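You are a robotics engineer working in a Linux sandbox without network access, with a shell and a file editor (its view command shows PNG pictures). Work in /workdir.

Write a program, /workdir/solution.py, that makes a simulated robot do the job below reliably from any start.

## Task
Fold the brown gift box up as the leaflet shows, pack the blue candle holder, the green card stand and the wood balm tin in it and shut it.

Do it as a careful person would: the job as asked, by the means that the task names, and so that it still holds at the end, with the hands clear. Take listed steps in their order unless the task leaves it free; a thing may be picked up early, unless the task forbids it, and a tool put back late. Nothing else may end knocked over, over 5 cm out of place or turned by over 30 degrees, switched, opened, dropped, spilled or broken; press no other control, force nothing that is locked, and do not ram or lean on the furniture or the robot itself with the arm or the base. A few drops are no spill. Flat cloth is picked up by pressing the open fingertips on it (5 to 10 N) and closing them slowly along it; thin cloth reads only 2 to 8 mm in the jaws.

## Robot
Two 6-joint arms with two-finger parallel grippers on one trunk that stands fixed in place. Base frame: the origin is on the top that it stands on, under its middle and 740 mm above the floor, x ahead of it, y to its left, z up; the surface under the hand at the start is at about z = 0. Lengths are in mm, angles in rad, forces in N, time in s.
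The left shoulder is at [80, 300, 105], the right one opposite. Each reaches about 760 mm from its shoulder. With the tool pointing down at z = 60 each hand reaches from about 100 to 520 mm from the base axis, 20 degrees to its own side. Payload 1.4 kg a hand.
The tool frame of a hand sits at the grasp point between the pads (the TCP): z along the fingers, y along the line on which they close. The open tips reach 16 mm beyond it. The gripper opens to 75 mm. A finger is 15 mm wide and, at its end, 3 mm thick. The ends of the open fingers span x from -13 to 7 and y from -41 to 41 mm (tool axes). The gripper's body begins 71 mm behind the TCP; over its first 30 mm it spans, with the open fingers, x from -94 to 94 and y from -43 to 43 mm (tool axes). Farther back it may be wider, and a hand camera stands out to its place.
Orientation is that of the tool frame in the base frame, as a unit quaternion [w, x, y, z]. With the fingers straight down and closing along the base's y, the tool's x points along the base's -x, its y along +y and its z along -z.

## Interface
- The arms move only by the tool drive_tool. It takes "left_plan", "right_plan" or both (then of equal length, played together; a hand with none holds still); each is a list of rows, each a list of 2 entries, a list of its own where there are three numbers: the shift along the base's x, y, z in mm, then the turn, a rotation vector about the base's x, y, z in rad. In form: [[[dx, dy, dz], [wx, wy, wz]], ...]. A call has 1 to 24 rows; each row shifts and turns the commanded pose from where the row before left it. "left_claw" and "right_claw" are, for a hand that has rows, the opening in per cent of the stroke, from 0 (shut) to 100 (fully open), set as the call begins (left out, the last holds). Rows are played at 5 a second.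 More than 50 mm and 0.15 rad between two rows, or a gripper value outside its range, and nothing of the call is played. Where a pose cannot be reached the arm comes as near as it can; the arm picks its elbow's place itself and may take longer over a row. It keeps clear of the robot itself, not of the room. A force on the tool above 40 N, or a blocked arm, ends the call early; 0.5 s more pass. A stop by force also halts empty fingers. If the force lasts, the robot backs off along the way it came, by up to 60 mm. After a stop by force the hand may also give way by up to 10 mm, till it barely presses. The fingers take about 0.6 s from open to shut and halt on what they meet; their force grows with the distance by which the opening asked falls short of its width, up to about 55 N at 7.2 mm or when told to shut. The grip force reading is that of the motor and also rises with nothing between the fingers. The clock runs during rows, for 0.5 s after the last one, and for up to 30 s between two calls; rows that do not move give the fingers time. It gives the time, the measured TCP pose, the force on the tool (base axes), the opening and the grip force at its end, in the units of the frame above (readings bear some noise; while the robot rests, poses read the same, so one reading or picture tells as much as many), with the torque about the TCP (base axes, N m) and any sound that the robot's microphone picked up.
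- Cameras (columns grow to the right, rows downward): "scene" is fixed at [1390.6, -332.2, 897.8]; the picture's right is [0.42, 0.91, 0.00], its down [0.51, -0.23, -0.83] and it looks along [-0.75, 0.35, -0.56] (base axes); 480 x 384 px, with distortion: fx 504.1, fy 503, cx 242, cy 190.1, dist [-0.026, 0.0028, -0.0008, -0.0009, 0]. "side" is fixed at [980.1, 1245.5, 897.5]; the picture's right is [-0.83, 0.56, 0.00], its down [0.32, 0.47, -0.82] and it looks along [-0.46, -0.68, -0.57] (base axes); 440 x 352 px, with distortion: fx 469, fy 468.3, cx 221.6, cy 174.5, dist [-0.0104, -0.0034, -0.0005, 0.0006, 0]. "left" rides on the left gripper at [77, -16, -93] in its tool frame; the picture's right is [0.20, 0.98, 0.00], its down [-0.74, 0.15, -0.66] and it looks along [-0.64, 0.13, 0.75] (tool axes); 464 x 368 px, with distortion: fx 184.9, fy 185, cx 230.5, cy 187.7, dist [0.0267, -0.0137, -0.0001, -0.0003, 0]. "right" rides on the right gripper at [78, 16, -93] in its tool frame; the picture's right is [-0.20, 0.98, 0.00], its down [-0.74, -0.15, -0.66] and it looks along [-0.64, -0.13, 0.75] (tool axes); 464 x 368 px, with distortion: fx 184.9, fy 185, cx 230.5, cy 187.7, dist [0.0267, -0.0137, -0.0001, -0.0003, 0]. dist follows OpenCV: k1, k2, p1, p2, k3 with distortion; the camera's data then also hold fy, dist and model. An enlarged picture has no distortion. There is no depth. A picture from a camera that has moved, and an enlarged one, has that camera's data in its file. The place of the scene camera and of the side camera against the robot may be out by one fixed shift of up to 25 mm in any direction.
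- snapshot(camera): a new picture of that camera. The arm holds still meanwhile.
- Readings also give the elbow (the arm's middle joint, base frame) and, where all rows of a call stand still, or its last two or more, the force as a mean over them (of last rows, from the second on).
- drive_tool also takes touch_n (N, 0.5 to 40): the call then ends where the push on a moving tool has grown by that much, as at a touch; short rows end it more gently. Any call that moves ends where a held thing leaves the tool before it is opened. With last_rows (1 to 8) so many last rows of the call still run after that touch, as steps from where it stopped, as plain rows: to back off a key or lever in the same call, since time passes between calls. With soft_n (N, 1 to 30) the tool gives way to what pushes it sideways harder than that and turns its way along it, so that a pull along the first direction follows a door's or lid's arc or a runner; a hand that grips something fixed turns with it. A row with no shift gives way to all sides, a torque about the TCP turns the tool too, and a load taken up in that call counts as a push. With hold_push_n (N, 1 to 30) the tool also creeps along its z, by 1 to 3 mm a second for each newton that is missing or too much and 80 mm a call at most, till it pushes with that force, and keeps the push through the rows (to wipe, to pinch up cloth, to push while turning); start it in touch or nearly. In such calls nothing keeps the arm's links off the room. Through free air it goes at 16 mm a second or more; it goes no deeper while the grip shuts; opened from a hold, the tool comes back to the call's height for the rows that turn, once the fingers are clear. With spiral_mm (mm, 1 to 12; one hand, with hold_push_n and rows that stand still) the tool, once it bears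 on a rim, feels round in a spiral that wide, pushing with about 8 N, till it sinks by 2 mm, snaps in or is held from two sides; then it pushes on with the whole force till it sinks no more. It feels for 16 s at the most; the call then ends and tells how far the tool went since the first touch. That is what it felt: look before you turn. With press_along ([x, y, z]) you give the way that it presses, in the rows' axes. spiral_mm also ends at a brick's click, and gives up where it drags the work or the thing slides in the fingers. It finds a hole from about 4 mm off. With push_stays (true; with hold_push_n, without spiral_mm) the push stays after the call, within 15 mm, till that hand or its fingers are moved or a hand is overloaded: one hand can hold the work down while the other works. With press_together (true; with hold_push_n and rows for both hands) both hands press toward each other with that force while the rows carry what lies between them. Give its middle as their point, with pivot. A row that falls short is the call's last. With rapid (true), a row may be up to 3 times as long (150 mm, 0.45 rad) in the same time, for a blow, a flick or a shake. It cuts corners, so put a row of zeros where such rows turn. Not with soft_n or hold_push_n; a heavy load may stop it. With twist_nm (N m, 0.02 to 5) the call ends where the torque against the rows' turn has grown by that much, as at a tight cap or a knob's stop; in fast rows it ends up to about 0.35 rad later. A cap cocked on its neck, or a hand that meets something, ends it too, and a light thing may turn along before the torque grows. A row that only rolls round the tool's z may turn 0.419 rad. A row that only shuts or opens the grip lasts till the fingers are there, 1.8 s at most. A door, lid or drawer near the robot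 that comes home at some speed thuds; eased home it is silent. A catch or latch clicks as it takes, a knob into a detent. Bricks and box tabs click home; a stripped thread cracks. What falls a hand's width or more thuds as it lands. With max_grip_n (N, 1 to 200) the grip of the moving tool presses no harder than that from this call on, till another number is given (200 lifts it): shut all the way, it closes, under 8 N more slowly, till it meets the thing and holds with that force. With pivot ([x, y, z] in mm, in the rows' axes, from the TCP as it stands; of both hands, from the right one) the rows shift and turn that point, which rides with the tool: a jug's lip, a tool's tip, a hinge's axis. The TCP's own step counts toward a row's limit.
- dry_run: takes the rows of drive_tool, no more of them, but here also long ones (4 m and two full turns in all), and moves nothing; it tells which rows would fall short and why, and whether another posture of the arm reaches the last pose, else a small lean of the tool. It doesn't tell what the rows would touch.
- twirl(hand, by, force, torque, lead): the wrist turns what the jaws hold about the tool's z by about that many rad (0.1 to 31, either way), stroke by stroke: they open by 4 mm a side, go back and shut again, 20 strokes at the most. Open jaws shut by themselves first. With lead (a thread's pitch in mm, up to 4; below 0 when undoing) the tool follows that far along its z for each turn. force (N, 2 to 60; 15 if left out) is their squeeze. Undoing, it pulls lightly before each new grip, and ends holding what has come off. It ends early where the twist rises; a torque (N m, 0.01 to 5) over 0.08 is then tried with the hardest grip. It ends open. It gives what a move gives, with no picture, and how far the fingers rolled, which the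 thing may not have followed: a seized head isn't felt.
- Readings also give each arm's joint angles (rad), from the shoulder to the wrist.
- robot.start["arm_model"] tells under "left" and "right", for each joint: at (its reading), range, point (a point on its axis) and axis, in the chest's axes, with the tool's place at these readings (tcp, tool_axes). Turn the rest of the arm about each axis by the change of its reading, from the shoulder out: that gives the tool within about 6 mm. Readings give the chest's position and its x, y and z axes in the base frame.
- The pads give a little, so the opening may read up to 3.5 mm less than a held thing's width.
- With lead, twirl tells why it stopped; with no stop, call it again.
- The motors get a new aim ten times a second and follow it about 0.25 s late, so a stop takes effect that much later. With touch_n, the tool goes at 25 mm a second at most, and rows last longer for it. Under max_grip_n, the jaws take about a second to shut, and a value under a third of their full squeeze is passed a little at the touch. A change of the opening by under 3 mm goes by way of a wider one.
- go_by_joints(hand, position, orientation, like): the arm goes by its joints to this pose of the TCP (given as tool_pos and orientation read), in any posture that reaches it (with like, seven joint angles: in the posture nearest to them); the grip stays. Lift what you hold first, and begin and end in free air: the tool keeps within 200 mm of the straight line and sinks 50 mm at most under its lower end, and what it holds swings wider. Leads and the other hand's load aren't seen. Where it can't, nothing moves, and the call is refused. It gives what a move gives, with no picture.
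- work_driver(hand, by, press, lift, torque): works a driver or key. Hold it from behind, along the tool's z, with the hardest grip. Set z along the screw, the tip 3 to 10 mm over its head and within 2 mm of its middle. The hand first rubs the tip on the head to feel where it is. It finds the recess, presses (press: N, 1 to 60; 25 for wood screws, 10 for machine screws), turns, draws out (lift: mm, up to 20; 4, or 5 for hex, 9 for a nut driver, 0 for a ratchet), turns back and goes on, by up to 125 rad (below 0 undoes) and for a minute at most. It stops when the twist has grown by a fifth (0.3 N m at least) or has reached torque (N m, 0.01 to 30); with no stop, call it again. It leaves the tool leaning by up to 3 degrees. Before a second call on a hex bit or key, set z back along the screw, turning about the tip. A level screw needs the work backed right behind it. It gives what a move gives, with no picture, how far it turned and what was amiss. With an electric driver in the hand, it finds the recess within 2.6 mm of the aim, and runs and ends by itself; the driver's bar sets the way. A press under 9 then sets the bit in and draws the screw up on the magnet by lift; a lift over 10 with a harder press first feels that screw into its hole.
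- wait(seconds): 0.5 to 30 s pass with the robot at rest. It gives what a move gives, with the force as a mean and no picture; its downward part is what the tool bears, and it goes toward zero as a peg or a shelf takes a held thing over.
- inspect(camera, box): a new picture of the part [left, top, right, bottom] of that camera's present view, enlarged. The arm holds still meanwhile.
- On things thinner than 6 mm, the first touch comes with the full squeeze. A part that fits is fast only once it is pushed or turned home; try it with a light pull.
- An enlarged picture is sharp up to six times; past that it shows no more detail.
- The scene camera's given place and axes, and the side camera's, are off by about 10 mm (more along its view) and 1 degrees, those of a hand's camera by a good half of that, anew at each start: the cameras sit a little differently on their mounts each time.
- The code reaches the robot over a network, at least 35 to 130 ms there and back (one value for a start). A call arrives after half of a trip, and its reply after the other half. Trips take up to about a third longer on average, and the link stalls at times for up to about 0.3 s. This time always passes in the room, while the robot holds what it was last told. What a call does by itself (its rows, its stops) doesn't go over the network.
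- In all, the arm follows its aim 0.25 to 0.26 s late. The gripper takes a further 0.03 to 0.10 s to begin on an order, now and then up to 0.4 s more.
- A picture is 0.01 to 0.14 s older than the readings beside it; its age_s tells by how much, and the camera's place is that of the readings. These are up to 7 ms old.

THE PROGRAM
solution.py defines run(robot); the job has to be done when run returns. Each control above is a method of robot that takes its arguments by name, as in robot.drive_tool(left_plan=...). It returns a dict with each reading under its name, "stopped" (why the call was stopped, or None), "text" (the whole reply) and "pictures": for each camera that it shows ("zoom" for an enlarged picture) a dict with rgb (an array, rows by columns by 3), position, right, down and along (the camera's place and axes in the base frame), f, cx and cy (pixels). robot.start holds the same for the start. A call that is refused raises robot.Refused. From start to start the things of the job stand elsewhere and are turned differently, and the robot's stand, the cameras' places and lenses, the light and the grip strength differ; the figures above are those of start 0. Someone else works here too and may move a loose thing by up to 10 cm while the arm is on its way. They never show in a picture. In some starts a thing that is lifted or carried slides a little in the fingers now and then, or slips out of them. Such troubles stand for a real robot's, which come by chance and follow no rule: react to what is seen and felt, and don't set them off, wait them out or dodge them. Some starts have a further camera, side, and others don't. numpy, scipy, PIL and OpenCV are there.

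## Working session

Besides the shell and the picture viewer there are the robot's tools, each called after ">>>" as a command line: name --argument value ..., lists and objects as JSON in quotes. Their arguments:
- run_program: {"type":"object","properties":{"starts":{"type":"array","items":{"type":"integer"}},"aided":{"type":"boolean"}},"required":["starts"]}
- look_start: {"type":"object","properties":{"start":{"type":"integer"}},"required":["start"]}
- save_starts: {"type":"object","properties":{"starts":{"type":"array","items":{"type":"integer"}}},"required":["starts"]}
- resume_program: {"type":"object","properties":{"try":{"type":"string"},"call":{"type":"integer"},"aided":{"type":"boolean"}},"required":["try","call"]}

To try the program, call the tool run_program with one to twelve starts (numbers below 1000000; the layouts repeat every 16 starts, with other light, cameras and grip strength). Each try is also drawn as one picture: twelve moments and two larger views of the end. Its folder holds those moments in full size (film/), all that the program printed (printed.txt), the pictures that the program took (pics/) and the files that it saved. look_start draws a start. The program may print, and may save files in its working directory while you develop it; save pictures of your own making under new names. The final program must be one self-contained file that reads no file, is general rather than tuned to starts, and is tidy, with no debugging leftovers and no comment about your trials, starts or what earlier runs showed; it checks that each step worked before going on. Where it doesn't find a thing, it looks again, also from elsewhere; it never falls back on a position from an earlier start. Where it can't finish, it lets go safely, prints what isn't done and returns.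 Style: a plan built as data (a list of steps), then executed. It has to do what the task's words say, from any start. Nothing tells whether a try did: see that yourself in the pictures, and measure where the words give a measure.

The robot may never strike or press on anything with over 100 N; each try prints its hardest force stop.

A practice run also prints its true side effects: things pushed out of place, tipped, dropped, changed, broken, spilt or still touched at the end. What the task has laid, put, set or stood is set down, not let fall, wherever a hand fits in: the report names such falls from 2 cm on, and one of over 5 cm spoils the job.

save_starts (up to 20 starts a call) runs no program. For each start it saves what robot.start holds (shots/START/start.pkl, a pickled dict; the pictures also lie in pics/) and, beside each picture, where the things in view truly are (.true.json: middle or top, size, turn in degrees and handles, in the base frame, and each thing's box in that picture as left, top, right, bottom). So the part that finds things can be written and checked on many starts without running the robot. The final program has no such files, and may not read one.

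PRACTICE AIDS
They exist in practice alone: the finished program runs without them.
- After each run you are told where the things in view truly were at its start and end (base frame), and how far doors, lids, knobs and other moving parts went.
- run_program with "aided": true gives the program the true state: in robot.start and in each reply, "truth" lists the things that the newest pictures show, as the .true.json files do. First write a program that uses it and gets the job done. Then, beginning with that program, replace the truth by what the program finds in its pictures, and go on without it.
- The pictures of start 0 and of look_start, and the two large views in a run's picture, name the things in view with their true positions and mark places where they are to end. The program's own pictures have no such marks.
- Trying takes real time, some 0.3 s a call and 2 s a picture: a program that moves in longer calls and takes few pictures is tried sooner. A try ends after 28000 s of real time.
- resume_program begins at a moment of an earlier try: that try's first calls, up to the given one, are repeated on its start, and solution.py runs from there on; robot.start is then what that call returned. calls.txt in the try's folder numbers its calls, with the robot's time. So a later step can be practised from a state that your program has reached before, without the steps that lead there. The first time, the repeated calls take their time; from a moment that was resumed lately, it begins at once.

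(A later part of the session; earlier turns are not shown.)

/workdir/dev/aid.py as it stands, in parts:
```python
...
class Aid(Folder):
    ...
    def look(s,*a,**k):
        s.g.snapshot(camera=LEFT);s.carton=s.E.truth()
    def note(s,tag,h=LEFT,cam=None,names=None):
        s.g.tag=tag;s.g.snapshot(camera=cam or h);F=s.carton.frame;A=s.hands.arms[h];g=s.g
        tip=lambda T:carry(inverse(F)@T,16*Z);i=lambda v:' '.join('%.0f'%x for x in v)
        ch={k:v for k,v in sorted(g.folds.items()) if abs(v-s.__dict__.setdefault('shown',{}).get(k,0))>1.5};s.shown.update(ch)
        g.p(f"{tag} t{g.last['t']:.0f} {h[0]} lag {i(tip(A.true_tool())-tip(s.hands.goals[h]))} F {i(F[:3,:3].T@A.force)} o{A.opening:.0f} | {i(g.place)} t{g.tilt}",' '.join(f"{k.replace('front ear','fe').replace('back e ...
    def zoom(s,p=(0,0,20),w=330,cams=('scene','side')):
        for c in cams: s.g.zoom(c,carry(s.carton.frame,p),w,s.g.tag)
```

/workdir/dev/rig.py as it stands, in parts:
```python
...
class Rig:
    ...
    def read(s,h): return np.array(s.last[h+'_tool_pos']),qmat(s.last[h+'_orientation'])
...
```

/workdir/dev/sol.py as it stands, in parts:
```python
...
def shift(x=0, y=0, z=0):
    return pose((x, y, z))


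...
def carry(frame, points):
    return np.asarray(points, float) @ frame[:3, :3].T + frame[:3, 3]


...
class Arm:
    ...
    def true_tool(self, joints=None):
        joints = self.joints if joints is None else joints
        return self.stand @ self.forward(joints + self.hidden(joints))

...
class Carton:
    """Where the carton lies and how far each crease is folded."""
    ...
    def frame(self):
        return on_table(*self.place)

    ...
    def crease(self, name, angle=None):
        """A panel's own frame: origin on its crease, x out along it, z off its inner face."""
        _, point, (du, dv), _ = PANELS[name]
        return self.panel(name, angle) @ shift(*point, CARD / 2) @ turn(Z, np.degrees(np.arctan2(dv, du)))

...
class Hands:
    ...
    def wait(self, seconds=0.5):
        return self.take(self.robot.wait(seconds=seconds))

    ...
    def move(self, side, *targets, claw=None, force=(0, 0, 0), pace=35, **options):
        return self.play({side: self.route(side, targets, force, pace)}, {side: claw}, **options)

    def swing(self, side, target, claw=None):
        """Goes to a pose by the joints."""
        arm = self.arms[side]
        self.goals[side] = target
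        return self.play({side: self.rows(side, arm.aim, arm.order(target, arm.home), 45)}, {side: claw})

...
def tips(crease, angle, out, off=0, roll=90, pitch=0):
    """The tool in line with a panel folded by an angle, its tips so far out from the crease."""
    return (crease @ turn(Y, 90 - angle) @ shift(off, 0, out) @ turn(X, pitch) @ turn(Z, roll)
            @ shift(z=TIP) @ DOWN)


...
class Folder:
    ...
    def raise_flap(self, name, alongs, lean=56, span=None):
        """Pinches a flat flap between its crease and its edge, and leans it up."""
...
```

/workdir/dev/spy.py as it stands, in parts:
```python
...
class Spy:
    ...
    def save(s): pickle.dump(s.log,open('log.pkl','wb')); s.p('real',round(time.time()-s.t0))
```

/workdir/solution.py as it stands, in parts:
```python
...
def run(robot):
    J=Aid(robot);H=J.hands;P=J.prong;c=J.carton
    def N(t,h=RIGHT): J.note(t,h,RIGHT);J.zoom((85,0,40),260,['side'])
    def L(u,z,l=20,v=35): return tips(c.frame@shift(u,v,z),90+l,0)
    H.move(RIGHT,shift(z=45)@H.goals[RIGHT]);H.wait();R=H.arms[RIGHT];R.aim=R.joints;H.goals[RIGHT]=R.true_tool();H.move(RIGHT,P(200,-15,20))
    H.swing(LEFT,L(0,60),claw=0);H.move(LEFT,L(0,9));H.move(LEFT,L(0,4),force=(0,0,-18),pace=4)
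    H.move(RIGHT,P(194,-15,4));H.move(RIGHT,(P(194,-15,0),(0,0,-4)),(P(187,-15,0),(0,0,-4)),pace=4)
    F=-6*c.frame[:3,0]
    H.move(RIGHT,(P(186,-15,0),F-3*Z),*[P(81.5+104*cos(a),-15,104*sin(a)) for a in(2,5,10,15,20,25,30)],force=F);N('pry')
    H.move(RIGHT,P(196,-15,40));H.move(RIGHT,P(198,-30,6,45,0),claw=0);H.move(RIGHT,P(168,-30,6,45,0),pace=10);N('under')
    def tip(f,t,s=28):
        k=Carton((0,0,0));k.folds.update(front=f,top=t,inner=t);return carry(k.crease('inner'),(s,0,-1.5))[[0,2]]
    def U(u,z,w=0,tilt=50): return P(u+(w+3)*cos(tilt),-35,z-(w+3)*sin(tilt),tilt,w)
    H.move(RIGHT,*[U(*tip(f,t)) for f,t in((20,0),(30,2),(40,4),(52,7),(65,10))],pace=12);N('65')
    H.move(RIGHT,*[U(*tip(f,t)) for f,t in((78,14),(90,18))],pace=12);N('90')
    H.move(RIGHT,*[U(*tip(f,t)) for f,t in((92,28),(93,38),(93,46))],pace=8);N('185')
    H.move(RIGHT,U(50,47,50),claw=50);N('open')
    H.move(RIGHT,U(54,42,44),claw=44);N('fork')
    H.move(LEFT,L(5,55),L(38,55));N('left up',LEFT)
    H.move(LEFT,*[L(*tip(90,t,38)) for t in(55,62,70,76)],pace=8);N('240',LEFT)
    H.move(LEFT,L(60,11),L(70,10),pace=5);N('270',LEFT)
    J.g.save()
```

View /workdir/pics/m0.png

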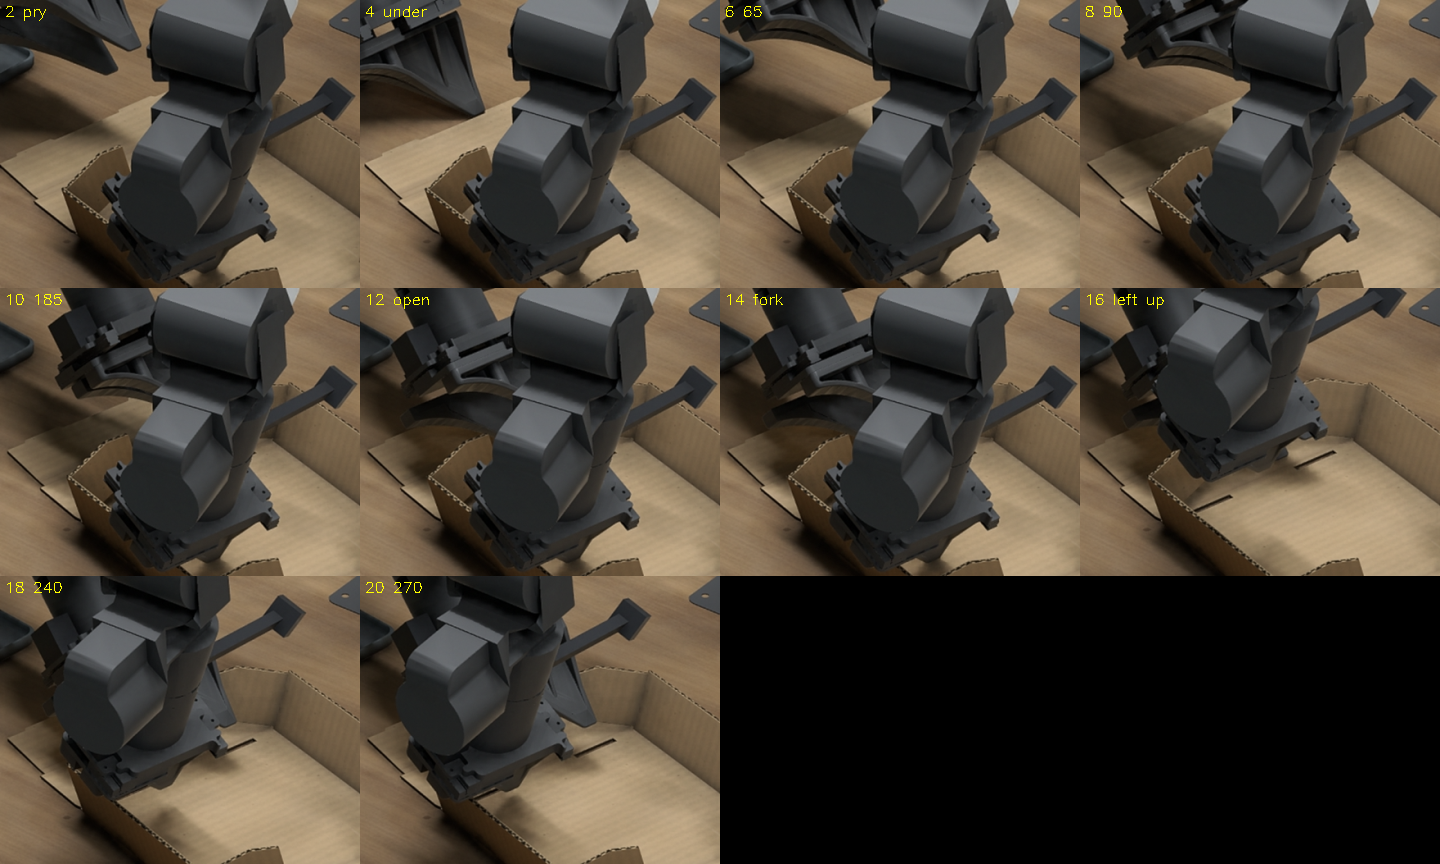

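```bash
cd /workdir && tail -13 runs/017_start5/out.txt; tail -13 runs/017_start8/out.txt | cut -c1-90; cat runs/013_start9/solution.py | head -40; head -30 runs/013_start9/out.txt | cut -c1-200
```

```text
(310, 130, 180, 50, 35, 90) [0.33, -0.03, -0.23, 0.41, 0.82, 0.73] [-0.7 -0.  -0.5] [1.5 2.1 0. ]
(540, 120, 170, 50, 35, 90) [0.29, -0.82, 1.05, -0.95, 0.23, 0.07] [-2.   1.7  3.7] [-4.2 -2.7 -1.4]
(290, 190, 160, 30, 30, 75) [0.56, -0.24, 0.6, -0.69, 0.16, 0.71] [-4.3  2.4 -0.6] [2.9 3.4 1.4]
(380, 140, 120, 20, -5, 80) [-0.06, -1.13, 2.11, -1.18, -0.19, -0.34] [-0.  -0.3  0.5] [-0.7  0.3  1. ]
(280, 170, 90, 20, -30, 65) [0.2, 0.33, -1.43, 0.98, -0.34, -0.17] [-2.1  1.5  2.9] [0.2 0.7 0.7]
(350, 190, 100, 35, -25, 60) [0.11, 0.39, -0.66, 0.9, 0.68, -0.18] [ 0.  -1.6  0.2] [1.2 3.8 1.3]
(440, 120, 120, 50, 45, -90) [-0.03, 0.61, -1.58, 1.62, 0.32, -0.87] [ 1.3 -0.1  0. ] [1.6 1.3 0.8]
(320, 80, 170, 30, 35, -110) [-0.1, 0.14, -0.36, 0.06, -0.41, -0.51] [0.6 0.3 1.7] [ 3.   1.  -0.1]
(320, 100, 160, 15, 10, -110) [-0.14, -0.15, -0.09, -0.04, -0.62, -0.32] [-0.4  0.4  2.5] [-2.1 -2.3 -1.4]
(370, 200, 200, 45, -25, -105) [-0.08, 0.01, 0.19, 0.19, -0.32, -0.27] [-0.6 -0.8 -2.4] [-0.3  1.3  0.1]
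(320, 120, 140, 65, -10, -95) [-0.28, 0.55, 0.43, -0.58, -0.26, 0.23] [ 1.2 -1.2 -5.4] [1.6 1.  0.4]
(320, 90, 150, 75, 40, -110) [-0.02, 0.06, 0.13, -0.48, 0.07, 0.34] [ 0.4 -0.   0. ] [0.1 0.5 0.3]
real 63
(310, 130, 180, 50, 35, 90) [-0.14, 0.62, -0.56, 0.65, -0.14, 0.09] [ 1.2  0.1 -2.8] [ 0.8
(540, 120, 170, 50, 35, 90) [-0.13, -0.02, -0.09, -0.09, -0.35, -0.16] [ 0.5 -0.2  1.5] [-
(290, 190, 160, 30, 30, 75) [0.14, -0.24, 0.26, -0.06, -0.19, -0.31] [-1.9  0.4  1. ] [-1.
(380, 140, 120, 20, -5, 80) [0.04, 1.33, -2.77, 1.7, 0.04, -0.03] [-0.3 -0.   0.4] [-0.1  
(280, 170, 90, 20, -30, 65) [0.06, 0.83, -1.77, 0.73, -0.17, -0.02] [-0.4  2.4  0.5] [-0.5
(350, 190, 100, 35, -25, 60) [0.07, 0.59, -0.59, 0.44, 0.22, -0.2] [-0.1  0.2 -2.3] [0.3 4
(440, 120, 120, 50, 45, -90) [-0.22, 0.31, 0.07, 0.06, 0.27, -0.49] [ 1.8 -1.8 -4.2] [ 0.3
(320, 80, 170, 30, 35, -110) [-0.25, 0.15, -0.44, 0.15, -0.32, -0.56] [ 1.7 -0.5  1.7] [2.
(320, 100, 160, 15, 10, -110) [-0.05, -0.52, 0.69, -0.5, -0.12, -0.18] [-0.4 -0.6  1. ] [-
(370, 200, 200, 45, -25, -105) [-0.07, -0.48, 1.12, -0.36, -0.56, -0.29] [-1.9 -1.5 -2.9] 
(320, 120, 140, 65, -10, -95) [0.07, -0.0, 0.5, -0.08, 0.08, 0.2] [-1.3 -1.3 -3.4] [ 1.2  
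(320, 90, 150, 75, 40, -110) [-0.05, 0.12, -0.17, 0.23, 0.18, -0.31] [ 1.1  0.2 -0.8] [-0.
real 63
import sys; sys.path.insert(0,'/workdir/dev')
from rig import *
def run(robot):
    g=Rig(robot); c,a,_=boxpose(robot.start); c[2]=0; B=Rz(a)
    W=lambda *p:c+B@np.array(p,float)
    g.go('left',W(0,110,40),B@Rz(-90)@DOWN,claw=100)
    g.go('left',W(0,110,5),step=5,touch_n=6); L=g.read('left')
    for t,f,fast in ((72,6,0),(62,6,0),(62,12,0),(62,6,1),(48,6,1)):
        t=np.radians(t)
        z=B@np.array([0,np.sin(t),-np.cos(t)]); R=frame(z,B@[0,1,0])
        tip=np.array([-2,-15,16.])
        g.goj('right',W(0,-148,22)-R@tip,R,claw=40)
        g.go('right',W(0,-148,-15)-R@tip,step=5,touch_n=4)
        p=g.read('right')[0]; g.p('---',t,f,(p+R@tip)[2])
        g.push('left',*L,B@[0,-2,-20])
        for i in (2,4,5):
            g.push('right',p+B@[0,3*i,0],R,B@[0,f*i/5+1,-4],tip,step=5); st(g,'in','right')
        g.log.append(('z',robot.inspect(camera='right',box=[170,140,250,204])))
        p=g.read('right')[0]
        for h in ((1.5,3,6,10) if not fast else (20,)):
            g.push('right',p+B@[0,0,h],R,B@[0,f,1],tip,step=50); st(g,'up','right')
        g.log.append(('z',robot.inspect(camera='right',box=[170,140,250,204])))
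        g.by('right',B@[0,-40,10]); st(g,'off')
    g.save()
  !! ["stopped in row 7 (left hand): the force on the tool changed by as much as was asked; the commanded pose now lies on the row's line, as far along as the tool got"]
  !! ["stopped in row 5 (right hand): the force on the tool changed by as much as was asked; the commanded pose now lies on the row's line, as far along as the tool got"]
--- 1.2566370614359172 6 11.889880345573538
in t=12.2 R 376 134 27.0 F -3 -3 4 | [350. 282.   2.] 11.0 0 
in t=13.2 R 373 141 28.0 F 1 -2 4 | [350. 282.   2.] 11.0 0 
in t=13.9 R 371 146 28.0 F 0 -1 4 | [350. 282.   2.] 11.0 0 
up t=14.8 R 366 150 32.2 F 2 1 -2 | [350. 282.   2.] 11.0 0 
up t=15.5 R 367 150 33.9 F 2 2 -1 | [350. 282.   2.] 11.0 0 
up t=16.3 R 367 150 38.1 F -2 -2 0 | [350. 282.   2.] 11.0 0 
up t=17.3 R 368 149 40.4 F 0 -0 -2 | [350. 282.   2.] 11.0 0 
off t=18.3 L 327 388 16.5 F -3 1 24 R 376 112 52.9 F 1 0 -2 | [350. 282.   2.] 11.0 0 
  !! ["stopped in row 6 (right hand): the force on the tool changed by as much as was asked; the commanded pose now lies on the row's line, as far along as the tool got"]
--- 1.0821041362364843 6 4.144241102541841
in t=23.1 R 375 134 22.0 F 1 -5 5 | [350. 282.   2.] 11.0 0 
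in t=24.0 R 373 141 22.2 F -0 -6 5 | [350. 282.   2.] 11.0 0 
in t=24.8 R 372 144 22.6 F -2 -11 5 | [350. 282.   2.] 11.0 0 
up t=25.6 R 372 145 25.3 F 2 -7 -1 | [350. 282.   2.] 10.0 0 
up t=26.4 R 372 145 25.6 F 1 -7 -2 | [350. 283.   2.] 10.0 0 
up t=27.1 R 372 145 28.6 F 1 -6 -3 | [350. 283.   3.] 10.0 1 sP=1
up t=28.0 R 372 145 32.3 F 1 -6 -2 | [350. 283.   4.] 10.0 2 sM=1 sP=2
off t=29.0 L 326 388 14.7 F -3 1 27 R 378 112 47.6 F 4 3 -1 | [350. 283.   2.] 10.0 0 sM=1
  !! ["stopped in row 6 (right hand): the force on the tool changed by as much as was asked; the commanded pose now lies on the row's line, as far along as the tool got"]
--- 1.0821041362364843 12 3.2442411025418423
in t=33.5 R 375 136 22.0 F -2 -4 4 | [349. 283.   2.] 10.0 0 sM=1
in t=34.7 R 372 145 23.0 F -0 -8 3 | [349. 283.   2.] 10.0 0 sM=1
in t=35.6 R 371 146 23.2 F 4 -14 6 | [349. 283.   2.] 10.0 0 sM=1
up t=36.5 R 366 150 25.9 F 5 -10 -1 | [347. 287.   2.] 9.0 0 sM=1
up t=37.2 R 366 150 27.4 F 2 -9 -2 | [347. 287.   2.] 8.0 0 sM=1
up t=38.0 R 366 150 29.7 F 1 -10 -1 | [347. 288.   3.] 8.0 1 sM=1 sP=1
up t=38.8 R 366 150 33.1 F 0 -12 -2 | [347. 288.   4.] 8.0 2 bw=1 sM=1 sP=2
```

```bash
cd /workdir && sed -i 's/shift(z=45)@H.goals/shift(z=85)@H.goals/' solution.py && python3 - <<'E'
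s=open('/workdir/solution.py').read()
s=s.replace("N('pry')","N('pry')\n    if J.g.folds['front']<5: return J.g.save()").replace(";J.zoom((85,0,40),260,['side'])","")
open('/workdir/solution.py','w').write(s)
E
```

```text
(no output)
```

>>> resume_program --try "025_start5" --call 140 --aided true

```text
start 5: the program ran to its end; ended at 184 s after 13 calls; force stops 0; side effects: carton is still touched; picture: runs/029_start5/film.png
truly, at the start (base frame, mm): brown gift box middle [338.0, 247.0, 2.0], turned 113.0 degrees; blue candle holder middle [324.0, -17.0, 14.0], turned 84.0 degrees; brown gift box inside top [336.0, 246.0, 3.0], turned 113.0 degrees; green card stand middle [409.0, -26.0, 14.0], turned 84.0 degrees; wood balm tin middle [494.0, -34.0, 14.0], turned 84.0 degrees; folded green t-shirt middle [455.0, -245.0, 31.0], turned 91.0 degrees; brown gift box front wall middle [436.0, 288.0, 2.0], turned to -0.0 degrees (shut 90.0, open 0.0); folded green t-shirt middle [445.0, -249.0, 10.0], turned 89.0 degrees; brown gift box wall top middle [462.0, 299.0, 2.0], turned to -0.0 degrees (shut 90.0, open 0.0); brown gift box inner wall middle [487.0, 309.0, 2.0], turned to 0.0 degrees (shut 90.0, open 0.0); brown gift box right front ear middle [394.0, 391.0, 2.0], turned to -0.0 degrees (shut 90.0, open 0.0); brown gift box right side middle [295.0, 349.0, 2.0], turned to 0.0 degrees (shut 90.0, open 0.0); brown gift box left front ear middle [480.0, 186.0, 2.0], turned to -0.0 degrees (shut 90.0, open 0.0); brown gift box left side middle [381.0, 144.0, 2.0], turned to 0.0 degrees (shut 90.0, open 0.0); blue t-shirt middle [208.0, -283.0, 31.0], its own corners (two of the hem, then the upper outer ends) [[285.0, -276.0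, 1.0], [213.0, -286.0, 1.0], [157.0, -182.0, 1.0], [262.0, -358.0, 1.0]], the middle of its top edge [123.0, -259.0, 5.0], 20% lying open; brown gift box back wall middle [240.0, 205.0, 2.0], turned to -0.0 degrees (shut 90.0, open 0.0)
truly, at the end (base frame, mm): brown gift box middle [372.0, 326.0, 2.0], turned -14.0 degrees; blue candle holder middle [324.0, -17.0, 14.0], turned 84.0 degrees; brown gift box inside top [372.0, 328.0, 3.0], turned -14.0 degrees; green card stand middle [409.0, -26.0, 14.0], turned 84.0 degrees; wood balm tin middle [494.0, -34.0, 14.0], turned 84.0 degrees; brown gift box right side middle [463.0, 304.0, 25.0], turned to 73.4 degrees (shut 90.0, open 0.0); brown gift box right back ear middle [458.0, 392.0, 33.0], turned to 77.8 degrees (shut 90.0, open 0.0); brown gift box inner wall middle [333.0, 169.0, 3.0], turned to -0.5 degrees (shut 90.0, open 0.0); brown gift box wall top middle [340.0, 196.0, 3.0], turned to -0.8 degrees (shut 90.0, open 0.0); brown gift box back wall middle [397.0, 429.0, 2.0], turned to 0.1 degrees (shut 90.0, open 0.0); brown gift box front wall middle [347.0, 223.0, 2.0], turned to 1.2 degrees (shut 90.0, open 0.0); brown gift box right front ear middle [416.0, 229.0, 33.0], turned to 79.3 degrees (shut 90.0, open 0.0); brown gift box left front ear middle [288.0, 260.0, 33.0], turned to 78.2 degrees (shut 90.0, open 0.0); brown gift box left back ear middle [326.0, 423.0, 33.0], turned to 79.7 degrees (shut 90.0, open 0.0); brown gift box left side middle [281.0, 349.0, 25.0], turned to 73.3 degrees (shut 90.0, open 0.0); brown gift box lid middle [421.0, 528.0, 2.0], turned to -0.1 degrees (shut 90.0, open 0.0)
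truly, parts that move: brown gift box front wall turns from 90 (shut) to 0 (open) degrees: -0 at the start, -0 to 1.2 on the way, 1.2 at the end; brown gift box wall top turns from 90 (shut) to 0 (open) degrees: -0 at the start, -0.8 to -0 on the way, -0.8 at the end; brown gift box inner wall turns from 90 (shut) to 0 (open) degrees: 0 at the start, -0.5 to 0.4 on the way, -0.5 at the end; brown gift box right front ear turns from 90 (shut) to 0 (open) degrees: -0 at the start, -0 to 79.5 on the way, 79.3 at the end; brown gift box right side turns from 90 (shut) to 0 (open) degrees: 0 at the start, 0 to 73.4 on the way, 73.4 at the end; brown gift box left front ear turns from 90 (shut) to 0 (open) degrees: -0 at the start, -0 to 78.5 on the way, 78.2 at the end; brown gift box left side turns from 90 (shut) to 0 (open) degrees: 0 at the start, 0 to 73.3 on the way, 73.3 at the end; brown gift box back wall turns from 90 (shut) to 0 (open) degrees: -0 at the start, -0 to 0.1 on the way, 0.1 at the end
```

```bash
cd /workdir && ./o 1: 4 0.7
```

```text
== runs/029_start5
pry t184 r lag -4 -1 8 F -0 0 -1 o40 | 372 326 -104 t0 be+=78 be-=80 fe+=79 fe-=78 side+=73 side-=73
real 16
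```

```bash
cd /workdir && cat > solution.py <<'E'
import sys; sys.path.insert(0,'/workdir/dev')
from aid import *
def run(robot):
    J=Aid(robot);H=J.hands;P=J.prong
    def N(t,h=RIGHT): J.note(t,h,RIGHT)
    def L(u,z,l=20,v=30): return tips(J.carton.frame@shift(u,v,z),90+l,0)
    H.move(RIGHT,shift(z=85)@H.goals[RIGHT]);H.wait();R=H.arms[RIGHT];R.aim=R.joints;H.goals[RIGHT]=R.true_tool();H.move(RIGHT,P(290,-15,70,45,0),claw=0)
    J.look();J.raise_flap('inner',(-20,),40,46.6);J.note('off');J.look()
    H.swing(LEFT,L(0,70),claw=0);H.move(LEFT,L(0,9));H.move(LEFT,L(0,4),force=(0,0,-18),pace=4)
    H.move(RIGHT,P(198,-30,5,45,0));H.move(RIGHT,P(180,-30,3,45,0),P(172,-30,5,45,0),pace=10);N('under')
    def tip(f,t,s=28):
        k=Carton((0,0,0));k.folds.update(front=f,top=t,inner=max(t,15));return carry(k.crease('inner'),(s,0,-1.5))[[0,2]]
    def U(u,z,w=0,tilt=50): return P(u+(w+3)*cos(tilt),-35,z-(w+3)*sin(tilt),tilt,w)
    H.move(RIGHT,*[U(*tip(f,t)) for f,t in((10,0),(20,0),(30,2),(40,4),(52,7),(65,10))],pace=12);N('65')
    if J.g.folds['front']<5: return J.g.save()
    H.move(RIGHT,*[U(*tip(f,t)) for f,t in((78,14),(90,18))],pace=12);N('90')
    H.move(RIGHT,*[U(*tip(f,t)) for f,t in((92,28),(93,38),(93,46))],pace=8);N('185')
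    H.move(RIGHT,U(50,47,50),claw=50);N('open')
    H.move(RIGHT,U(54,42,44),claw=44);N('fork')
    H.move(LEFT,L(5,55),L(38,55));N('left up',LEFT)
    H.move(LEFT,*[L(*tip(90,t,38)) for t in(55,62,70,76)],pace=8);N('240',LEFT)
    H.move(LEFT,L(60,11),L(70,10),pace=5);N('270',LEFT)
    J.g.save()
E
```

```text
(no output)
```

>>> resume_program --try "025_start5" --call 140 --aided true

```text
start 5: the program ran to its end; ended at 208 s after 41 calls; force stops 0; side effects: carton inner is still touched; picture: runs/030_start5/film.png
truly, at the start (base frame, mm): brown gift box middle [338.0, 247.0, 2.0], turned 113.0 degrees; blue candle holder middle [324.0, -17.0, 14.0], turned 84.0 degrees; brown gift box inside top [336.0, 246.0, 3.0], turned 113.0 degrees; green card stand middle [409.0, -26.0, 14.0], turned 84.0 degrees; wood balm tin middle [494.0, -34.0, 14.0], turned 84.0 degrees; folded green t-shirt middle [455.0, -245.0, 31.0], turned 91.0 degrees; brown gift box front wall middle [436.0, 288.0, 2.0], turned to -0.0 degrees (shut 90.0, open 0.0); folded green t-shirt middle [445.0, -249.0, 10.0], turned 89.0 degrees; brown gift box wall top middle [462.0, 299.0, 2.0], turned to -0.0 degrees (shut 90.0, open 0.0); brown gift box inner wall middle [487.0, 309.0, 2.0], turned to 0.0 degrees (shut 90.0, open 0.0); brown gift box right front ear middle [394.0, 391.0, 2.0], turned to -0.0 degrees (shut 90.0, open 0.0); brown gift box right side middle [295.0, 349.0, 2.0], turned to 0.0 degrees (shut 90.0, open 0.0); brown gift box left front ear middle [480.0, 186.0, 2.0], turned to -0.0 degrees (shut 90.0, open 0.0); brown gift box left side middle [381.0, 144.0, 2.0], turned to 0.0 degrees (shut 90.0, open 0.0); blue t-shirt middle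 [208.0, -283.0, 31.0], its own corners (two of the hem, then the upper outer ends) [[285.0, -276.0, 1.0], [213.0, -286.0, 1.0], [157.0, -182.0, 1.0], [262.0, -358.0, 1.0]], the middle of its top edge [123.0, -259.0, 5.0], 20% lying open; brown gift box back wall middle [240.0, 205.0, 2.0], turned to -0.0 degrees (shut 90.0, open 0.0)
truly, at the end (base frame, mm): brown gift box middle [381.0, 307.0, 2.0], turned -29.0 degrees; blue candle holder middle [324.0, -17.0, 14.0], turned 84.0 degrees; brown gift box inside top [382.0, 309.0, 3.0], turned -29.0 degrees; green card stand middle [409.0, -26.0, 14.0], turned 84.0 degrees; wood balm tin middle [494.0, -34.0, 14.0], turned 84.0 degrees; brown gift box inner wall middle [359.0, 266.0, 59.0], turned to 50.7 degrees (shut 90.0, open 0.0); brown gift box wall top middle [346.0, 244.0, 53.0], turned to 24.5 degrees (shut 90.0, open 0.0); brown gift box right front ear middle [414.0, 220.0, 32.0], turned to 126.2 degrees (shut 90.0, open 0.0); brown gift box front wall middle [343.0, 239.0, 26.0], turned to 98.2 degrees (shut 90.0, open 0.0); brown gift box left front ear middle [290.0, 289.0, 32.0], turned to 126.0 degrees (shut 90.0, open 0.0); brown gift box right side middle [463.0, 262.0, 25.0], turned to 73.3 degrees (shut 90.0, open 0.0); brown gift box left side middle [300.0, 353.0, 25.0], turned to 73.3 degrees (shut 90.0, open 0.0); brown gift box right back ear middle [482.0, 348.0, 33.0], turned to 77.6 degrees (shut 90.0, open 0.0); brown gift box back wall middle [433.0, 400.0, 2.0], turned to 0.0 degrees (shut 90.0, open 0.0); brown gift box left back ear middle [363.0, 413.0, 33.0], turned to 79.5 degrees (shut 90.0, open 0.0); brown gift box lid middle [482.0, 489.0, 2.0], turned to -0.0 degrees (shut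 90.0, open 0.0)
truly, parts that move: brown gift box front wall turns from 90 (shut) to 0 (open) degrees: -0 at the start, -0.3 to 98.4 on the way, 98.2 at the end; brown gift box wall top turns from 90 (shut) to 0 (open) degrees: -0 at the start, -0.6 to 24.5 on the way, 24.5 at the end; brown gift box inner wall turns from 90 (shut) to 0 (open) degrees: 0 at the start, 0 to 50.7 on the way, 50.7 at the end; brown gift box right front ear turns from 90 (shut) to 0 (open) degrees: -0 at the start, -0 to 126.2 on the way, 126.2 at the end; brown gift box right side turns from 90 (shut) to 0 (open) degrees: 0 at the start, 0 to 73.4 on the way, 73.3 at the end; brown gift box left front ear turns from 90 (shut) to 0 (open) degrees: -0 at the start, -0 to 126 on the way, 126 at the end; brown gift box left side turns from 90 (shut) to 0 (open) degrees: 0 at the start, 0 to 73.3 on the way, 73.3 at the end; brown gift box back wall turns from 90 (shut) to 0 (open) degrees: -0 at the start, -0 to 0.1 on the way, 0 at the end
```

```bash
cd /workdir && ./o 6: 4 0.8
```

```text
== runs/030_start5
grip t180 l lag 1 2 -2 F 3 -1 15 o50 | 372 326 -104 t0 be+=78 be-=80 fe+=79 fe-=78 side+=73 side-=73
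lean t182 l lag -2 2 -2 F 2 1 18 o46 | 372 326 -104 t0 fe+=114 inner=39 top=7
off t186 l lag -2 -1 3 F -0 -2 -1 o60 | 372 329 -104 t0 fe+=80 inner=16 side+=72 top=-1
under t194 r lag 11 -1 -4 F 8 -1 2 o0 | 372 329 -104 t0 
65 t197 r lag 7 -2 -2 F 5 -1 -1 o0 | 372 329 -104 t0 front=56 inner=28 top=8
90 t198 r lag 3 -2 3 F 6 -1 -0 o0 | 372 329 -104 t0 front=89 fe+=91 fe-=91 side-=71
185 t200 r lag -2 -1 13 F 3 -1 5 o0 | 372 329 -104 t0 front=98 fe+=119 fe-=120 inner=38 side+=69 side-=70 top=23
open t201 r lag -26 1 54 F -3 -0 11 o49 | 372 329 -104 t0 fe+=121 inner=43
fork t202 r lag -26 1 54 F -3 -0 11 o43 | 372 329 -104 t0 
left up t204 l lag -9 2 -0 F -5 3 2 o0 | 374 326 -106 t0 fe-=122 side+=71 top=24
240 t206 l lag -17 5 -0 F -10 3 5 o0 | 377 317 -111 t0 fe+=125 fe-=125 inner=49 side+=72 side-=72
270 t208 l lag -19 6 -1 F -11 4 4 o0 | 381 307 -119 t0 inner=51
real 48
```

View /workdir/pics/m0.png

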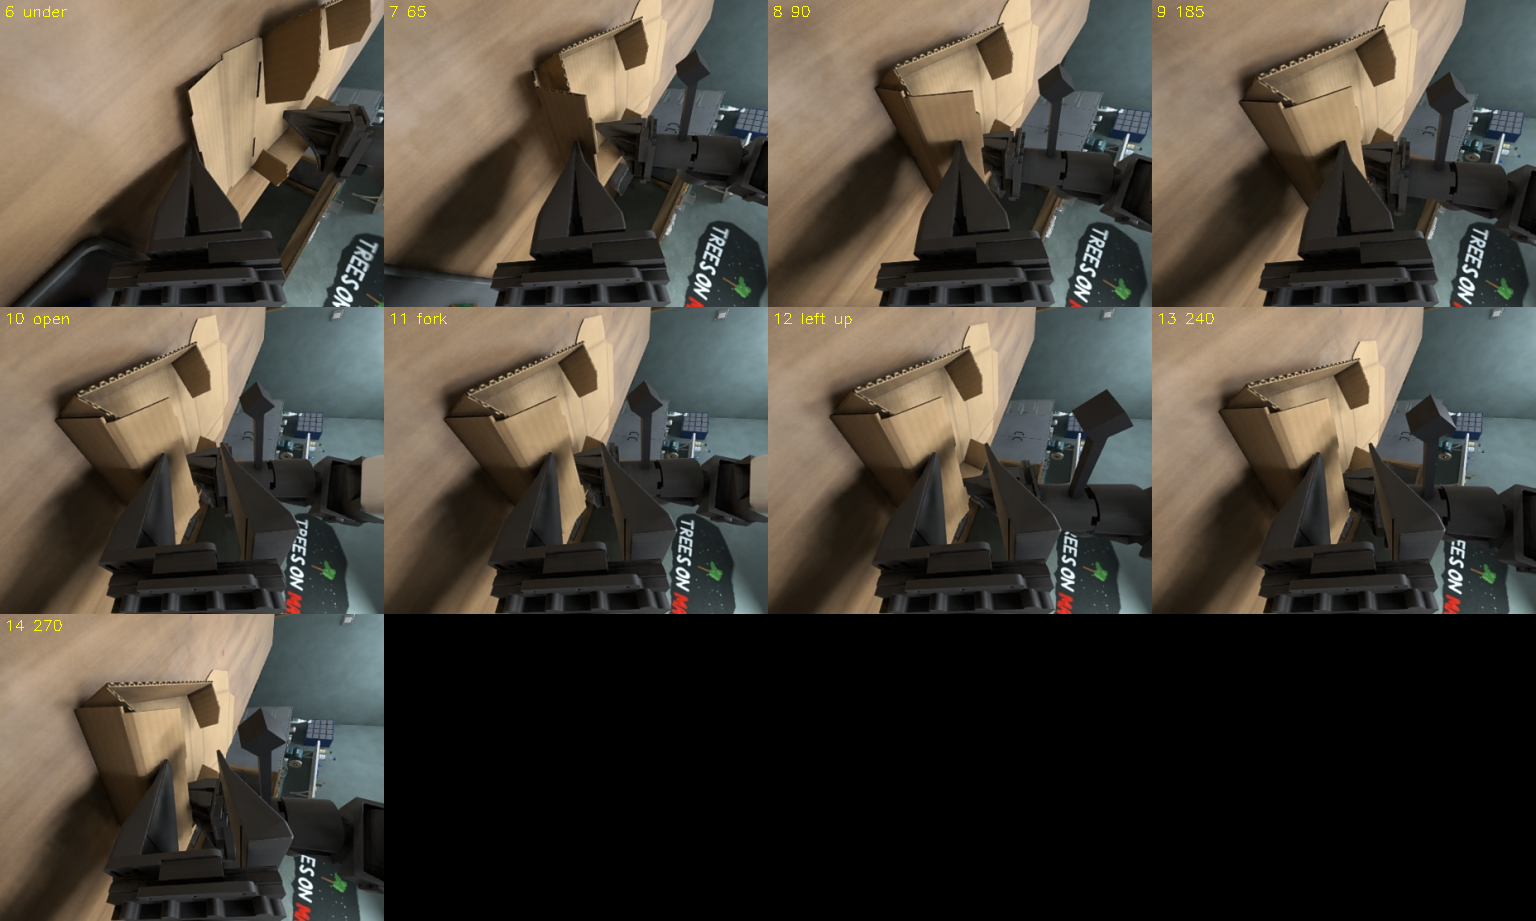

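```bash
cd /workdir; ls; ls src dev; ls runs | tail -20
```

```text
an1.py
an2.py
an3.py
cal
dev
fit005.pkl
o
pics
rect.py
runs
shots
show_truth.py
solution.py
src
start0
dev:
__pycache__
aid.py
build.py
draw.py
exp.py
fold.py
kin.py
mont.py
rig.py
sol.py
spy.py
t5.py
views.py
vis.py

src:
10_base.py
20_carton.py
30_see.py
32_match.py
40_move.py
60_fold.py
014_start9
015_start9
016_start9
017_start17
017_start5
017_start6
017_start8
018_start8
019_start5
020_start5
021_start5
022_start5
023_start5
024_start5
025_start5
026_start5
027_start5
028_start5
029_start5
030_start5
```

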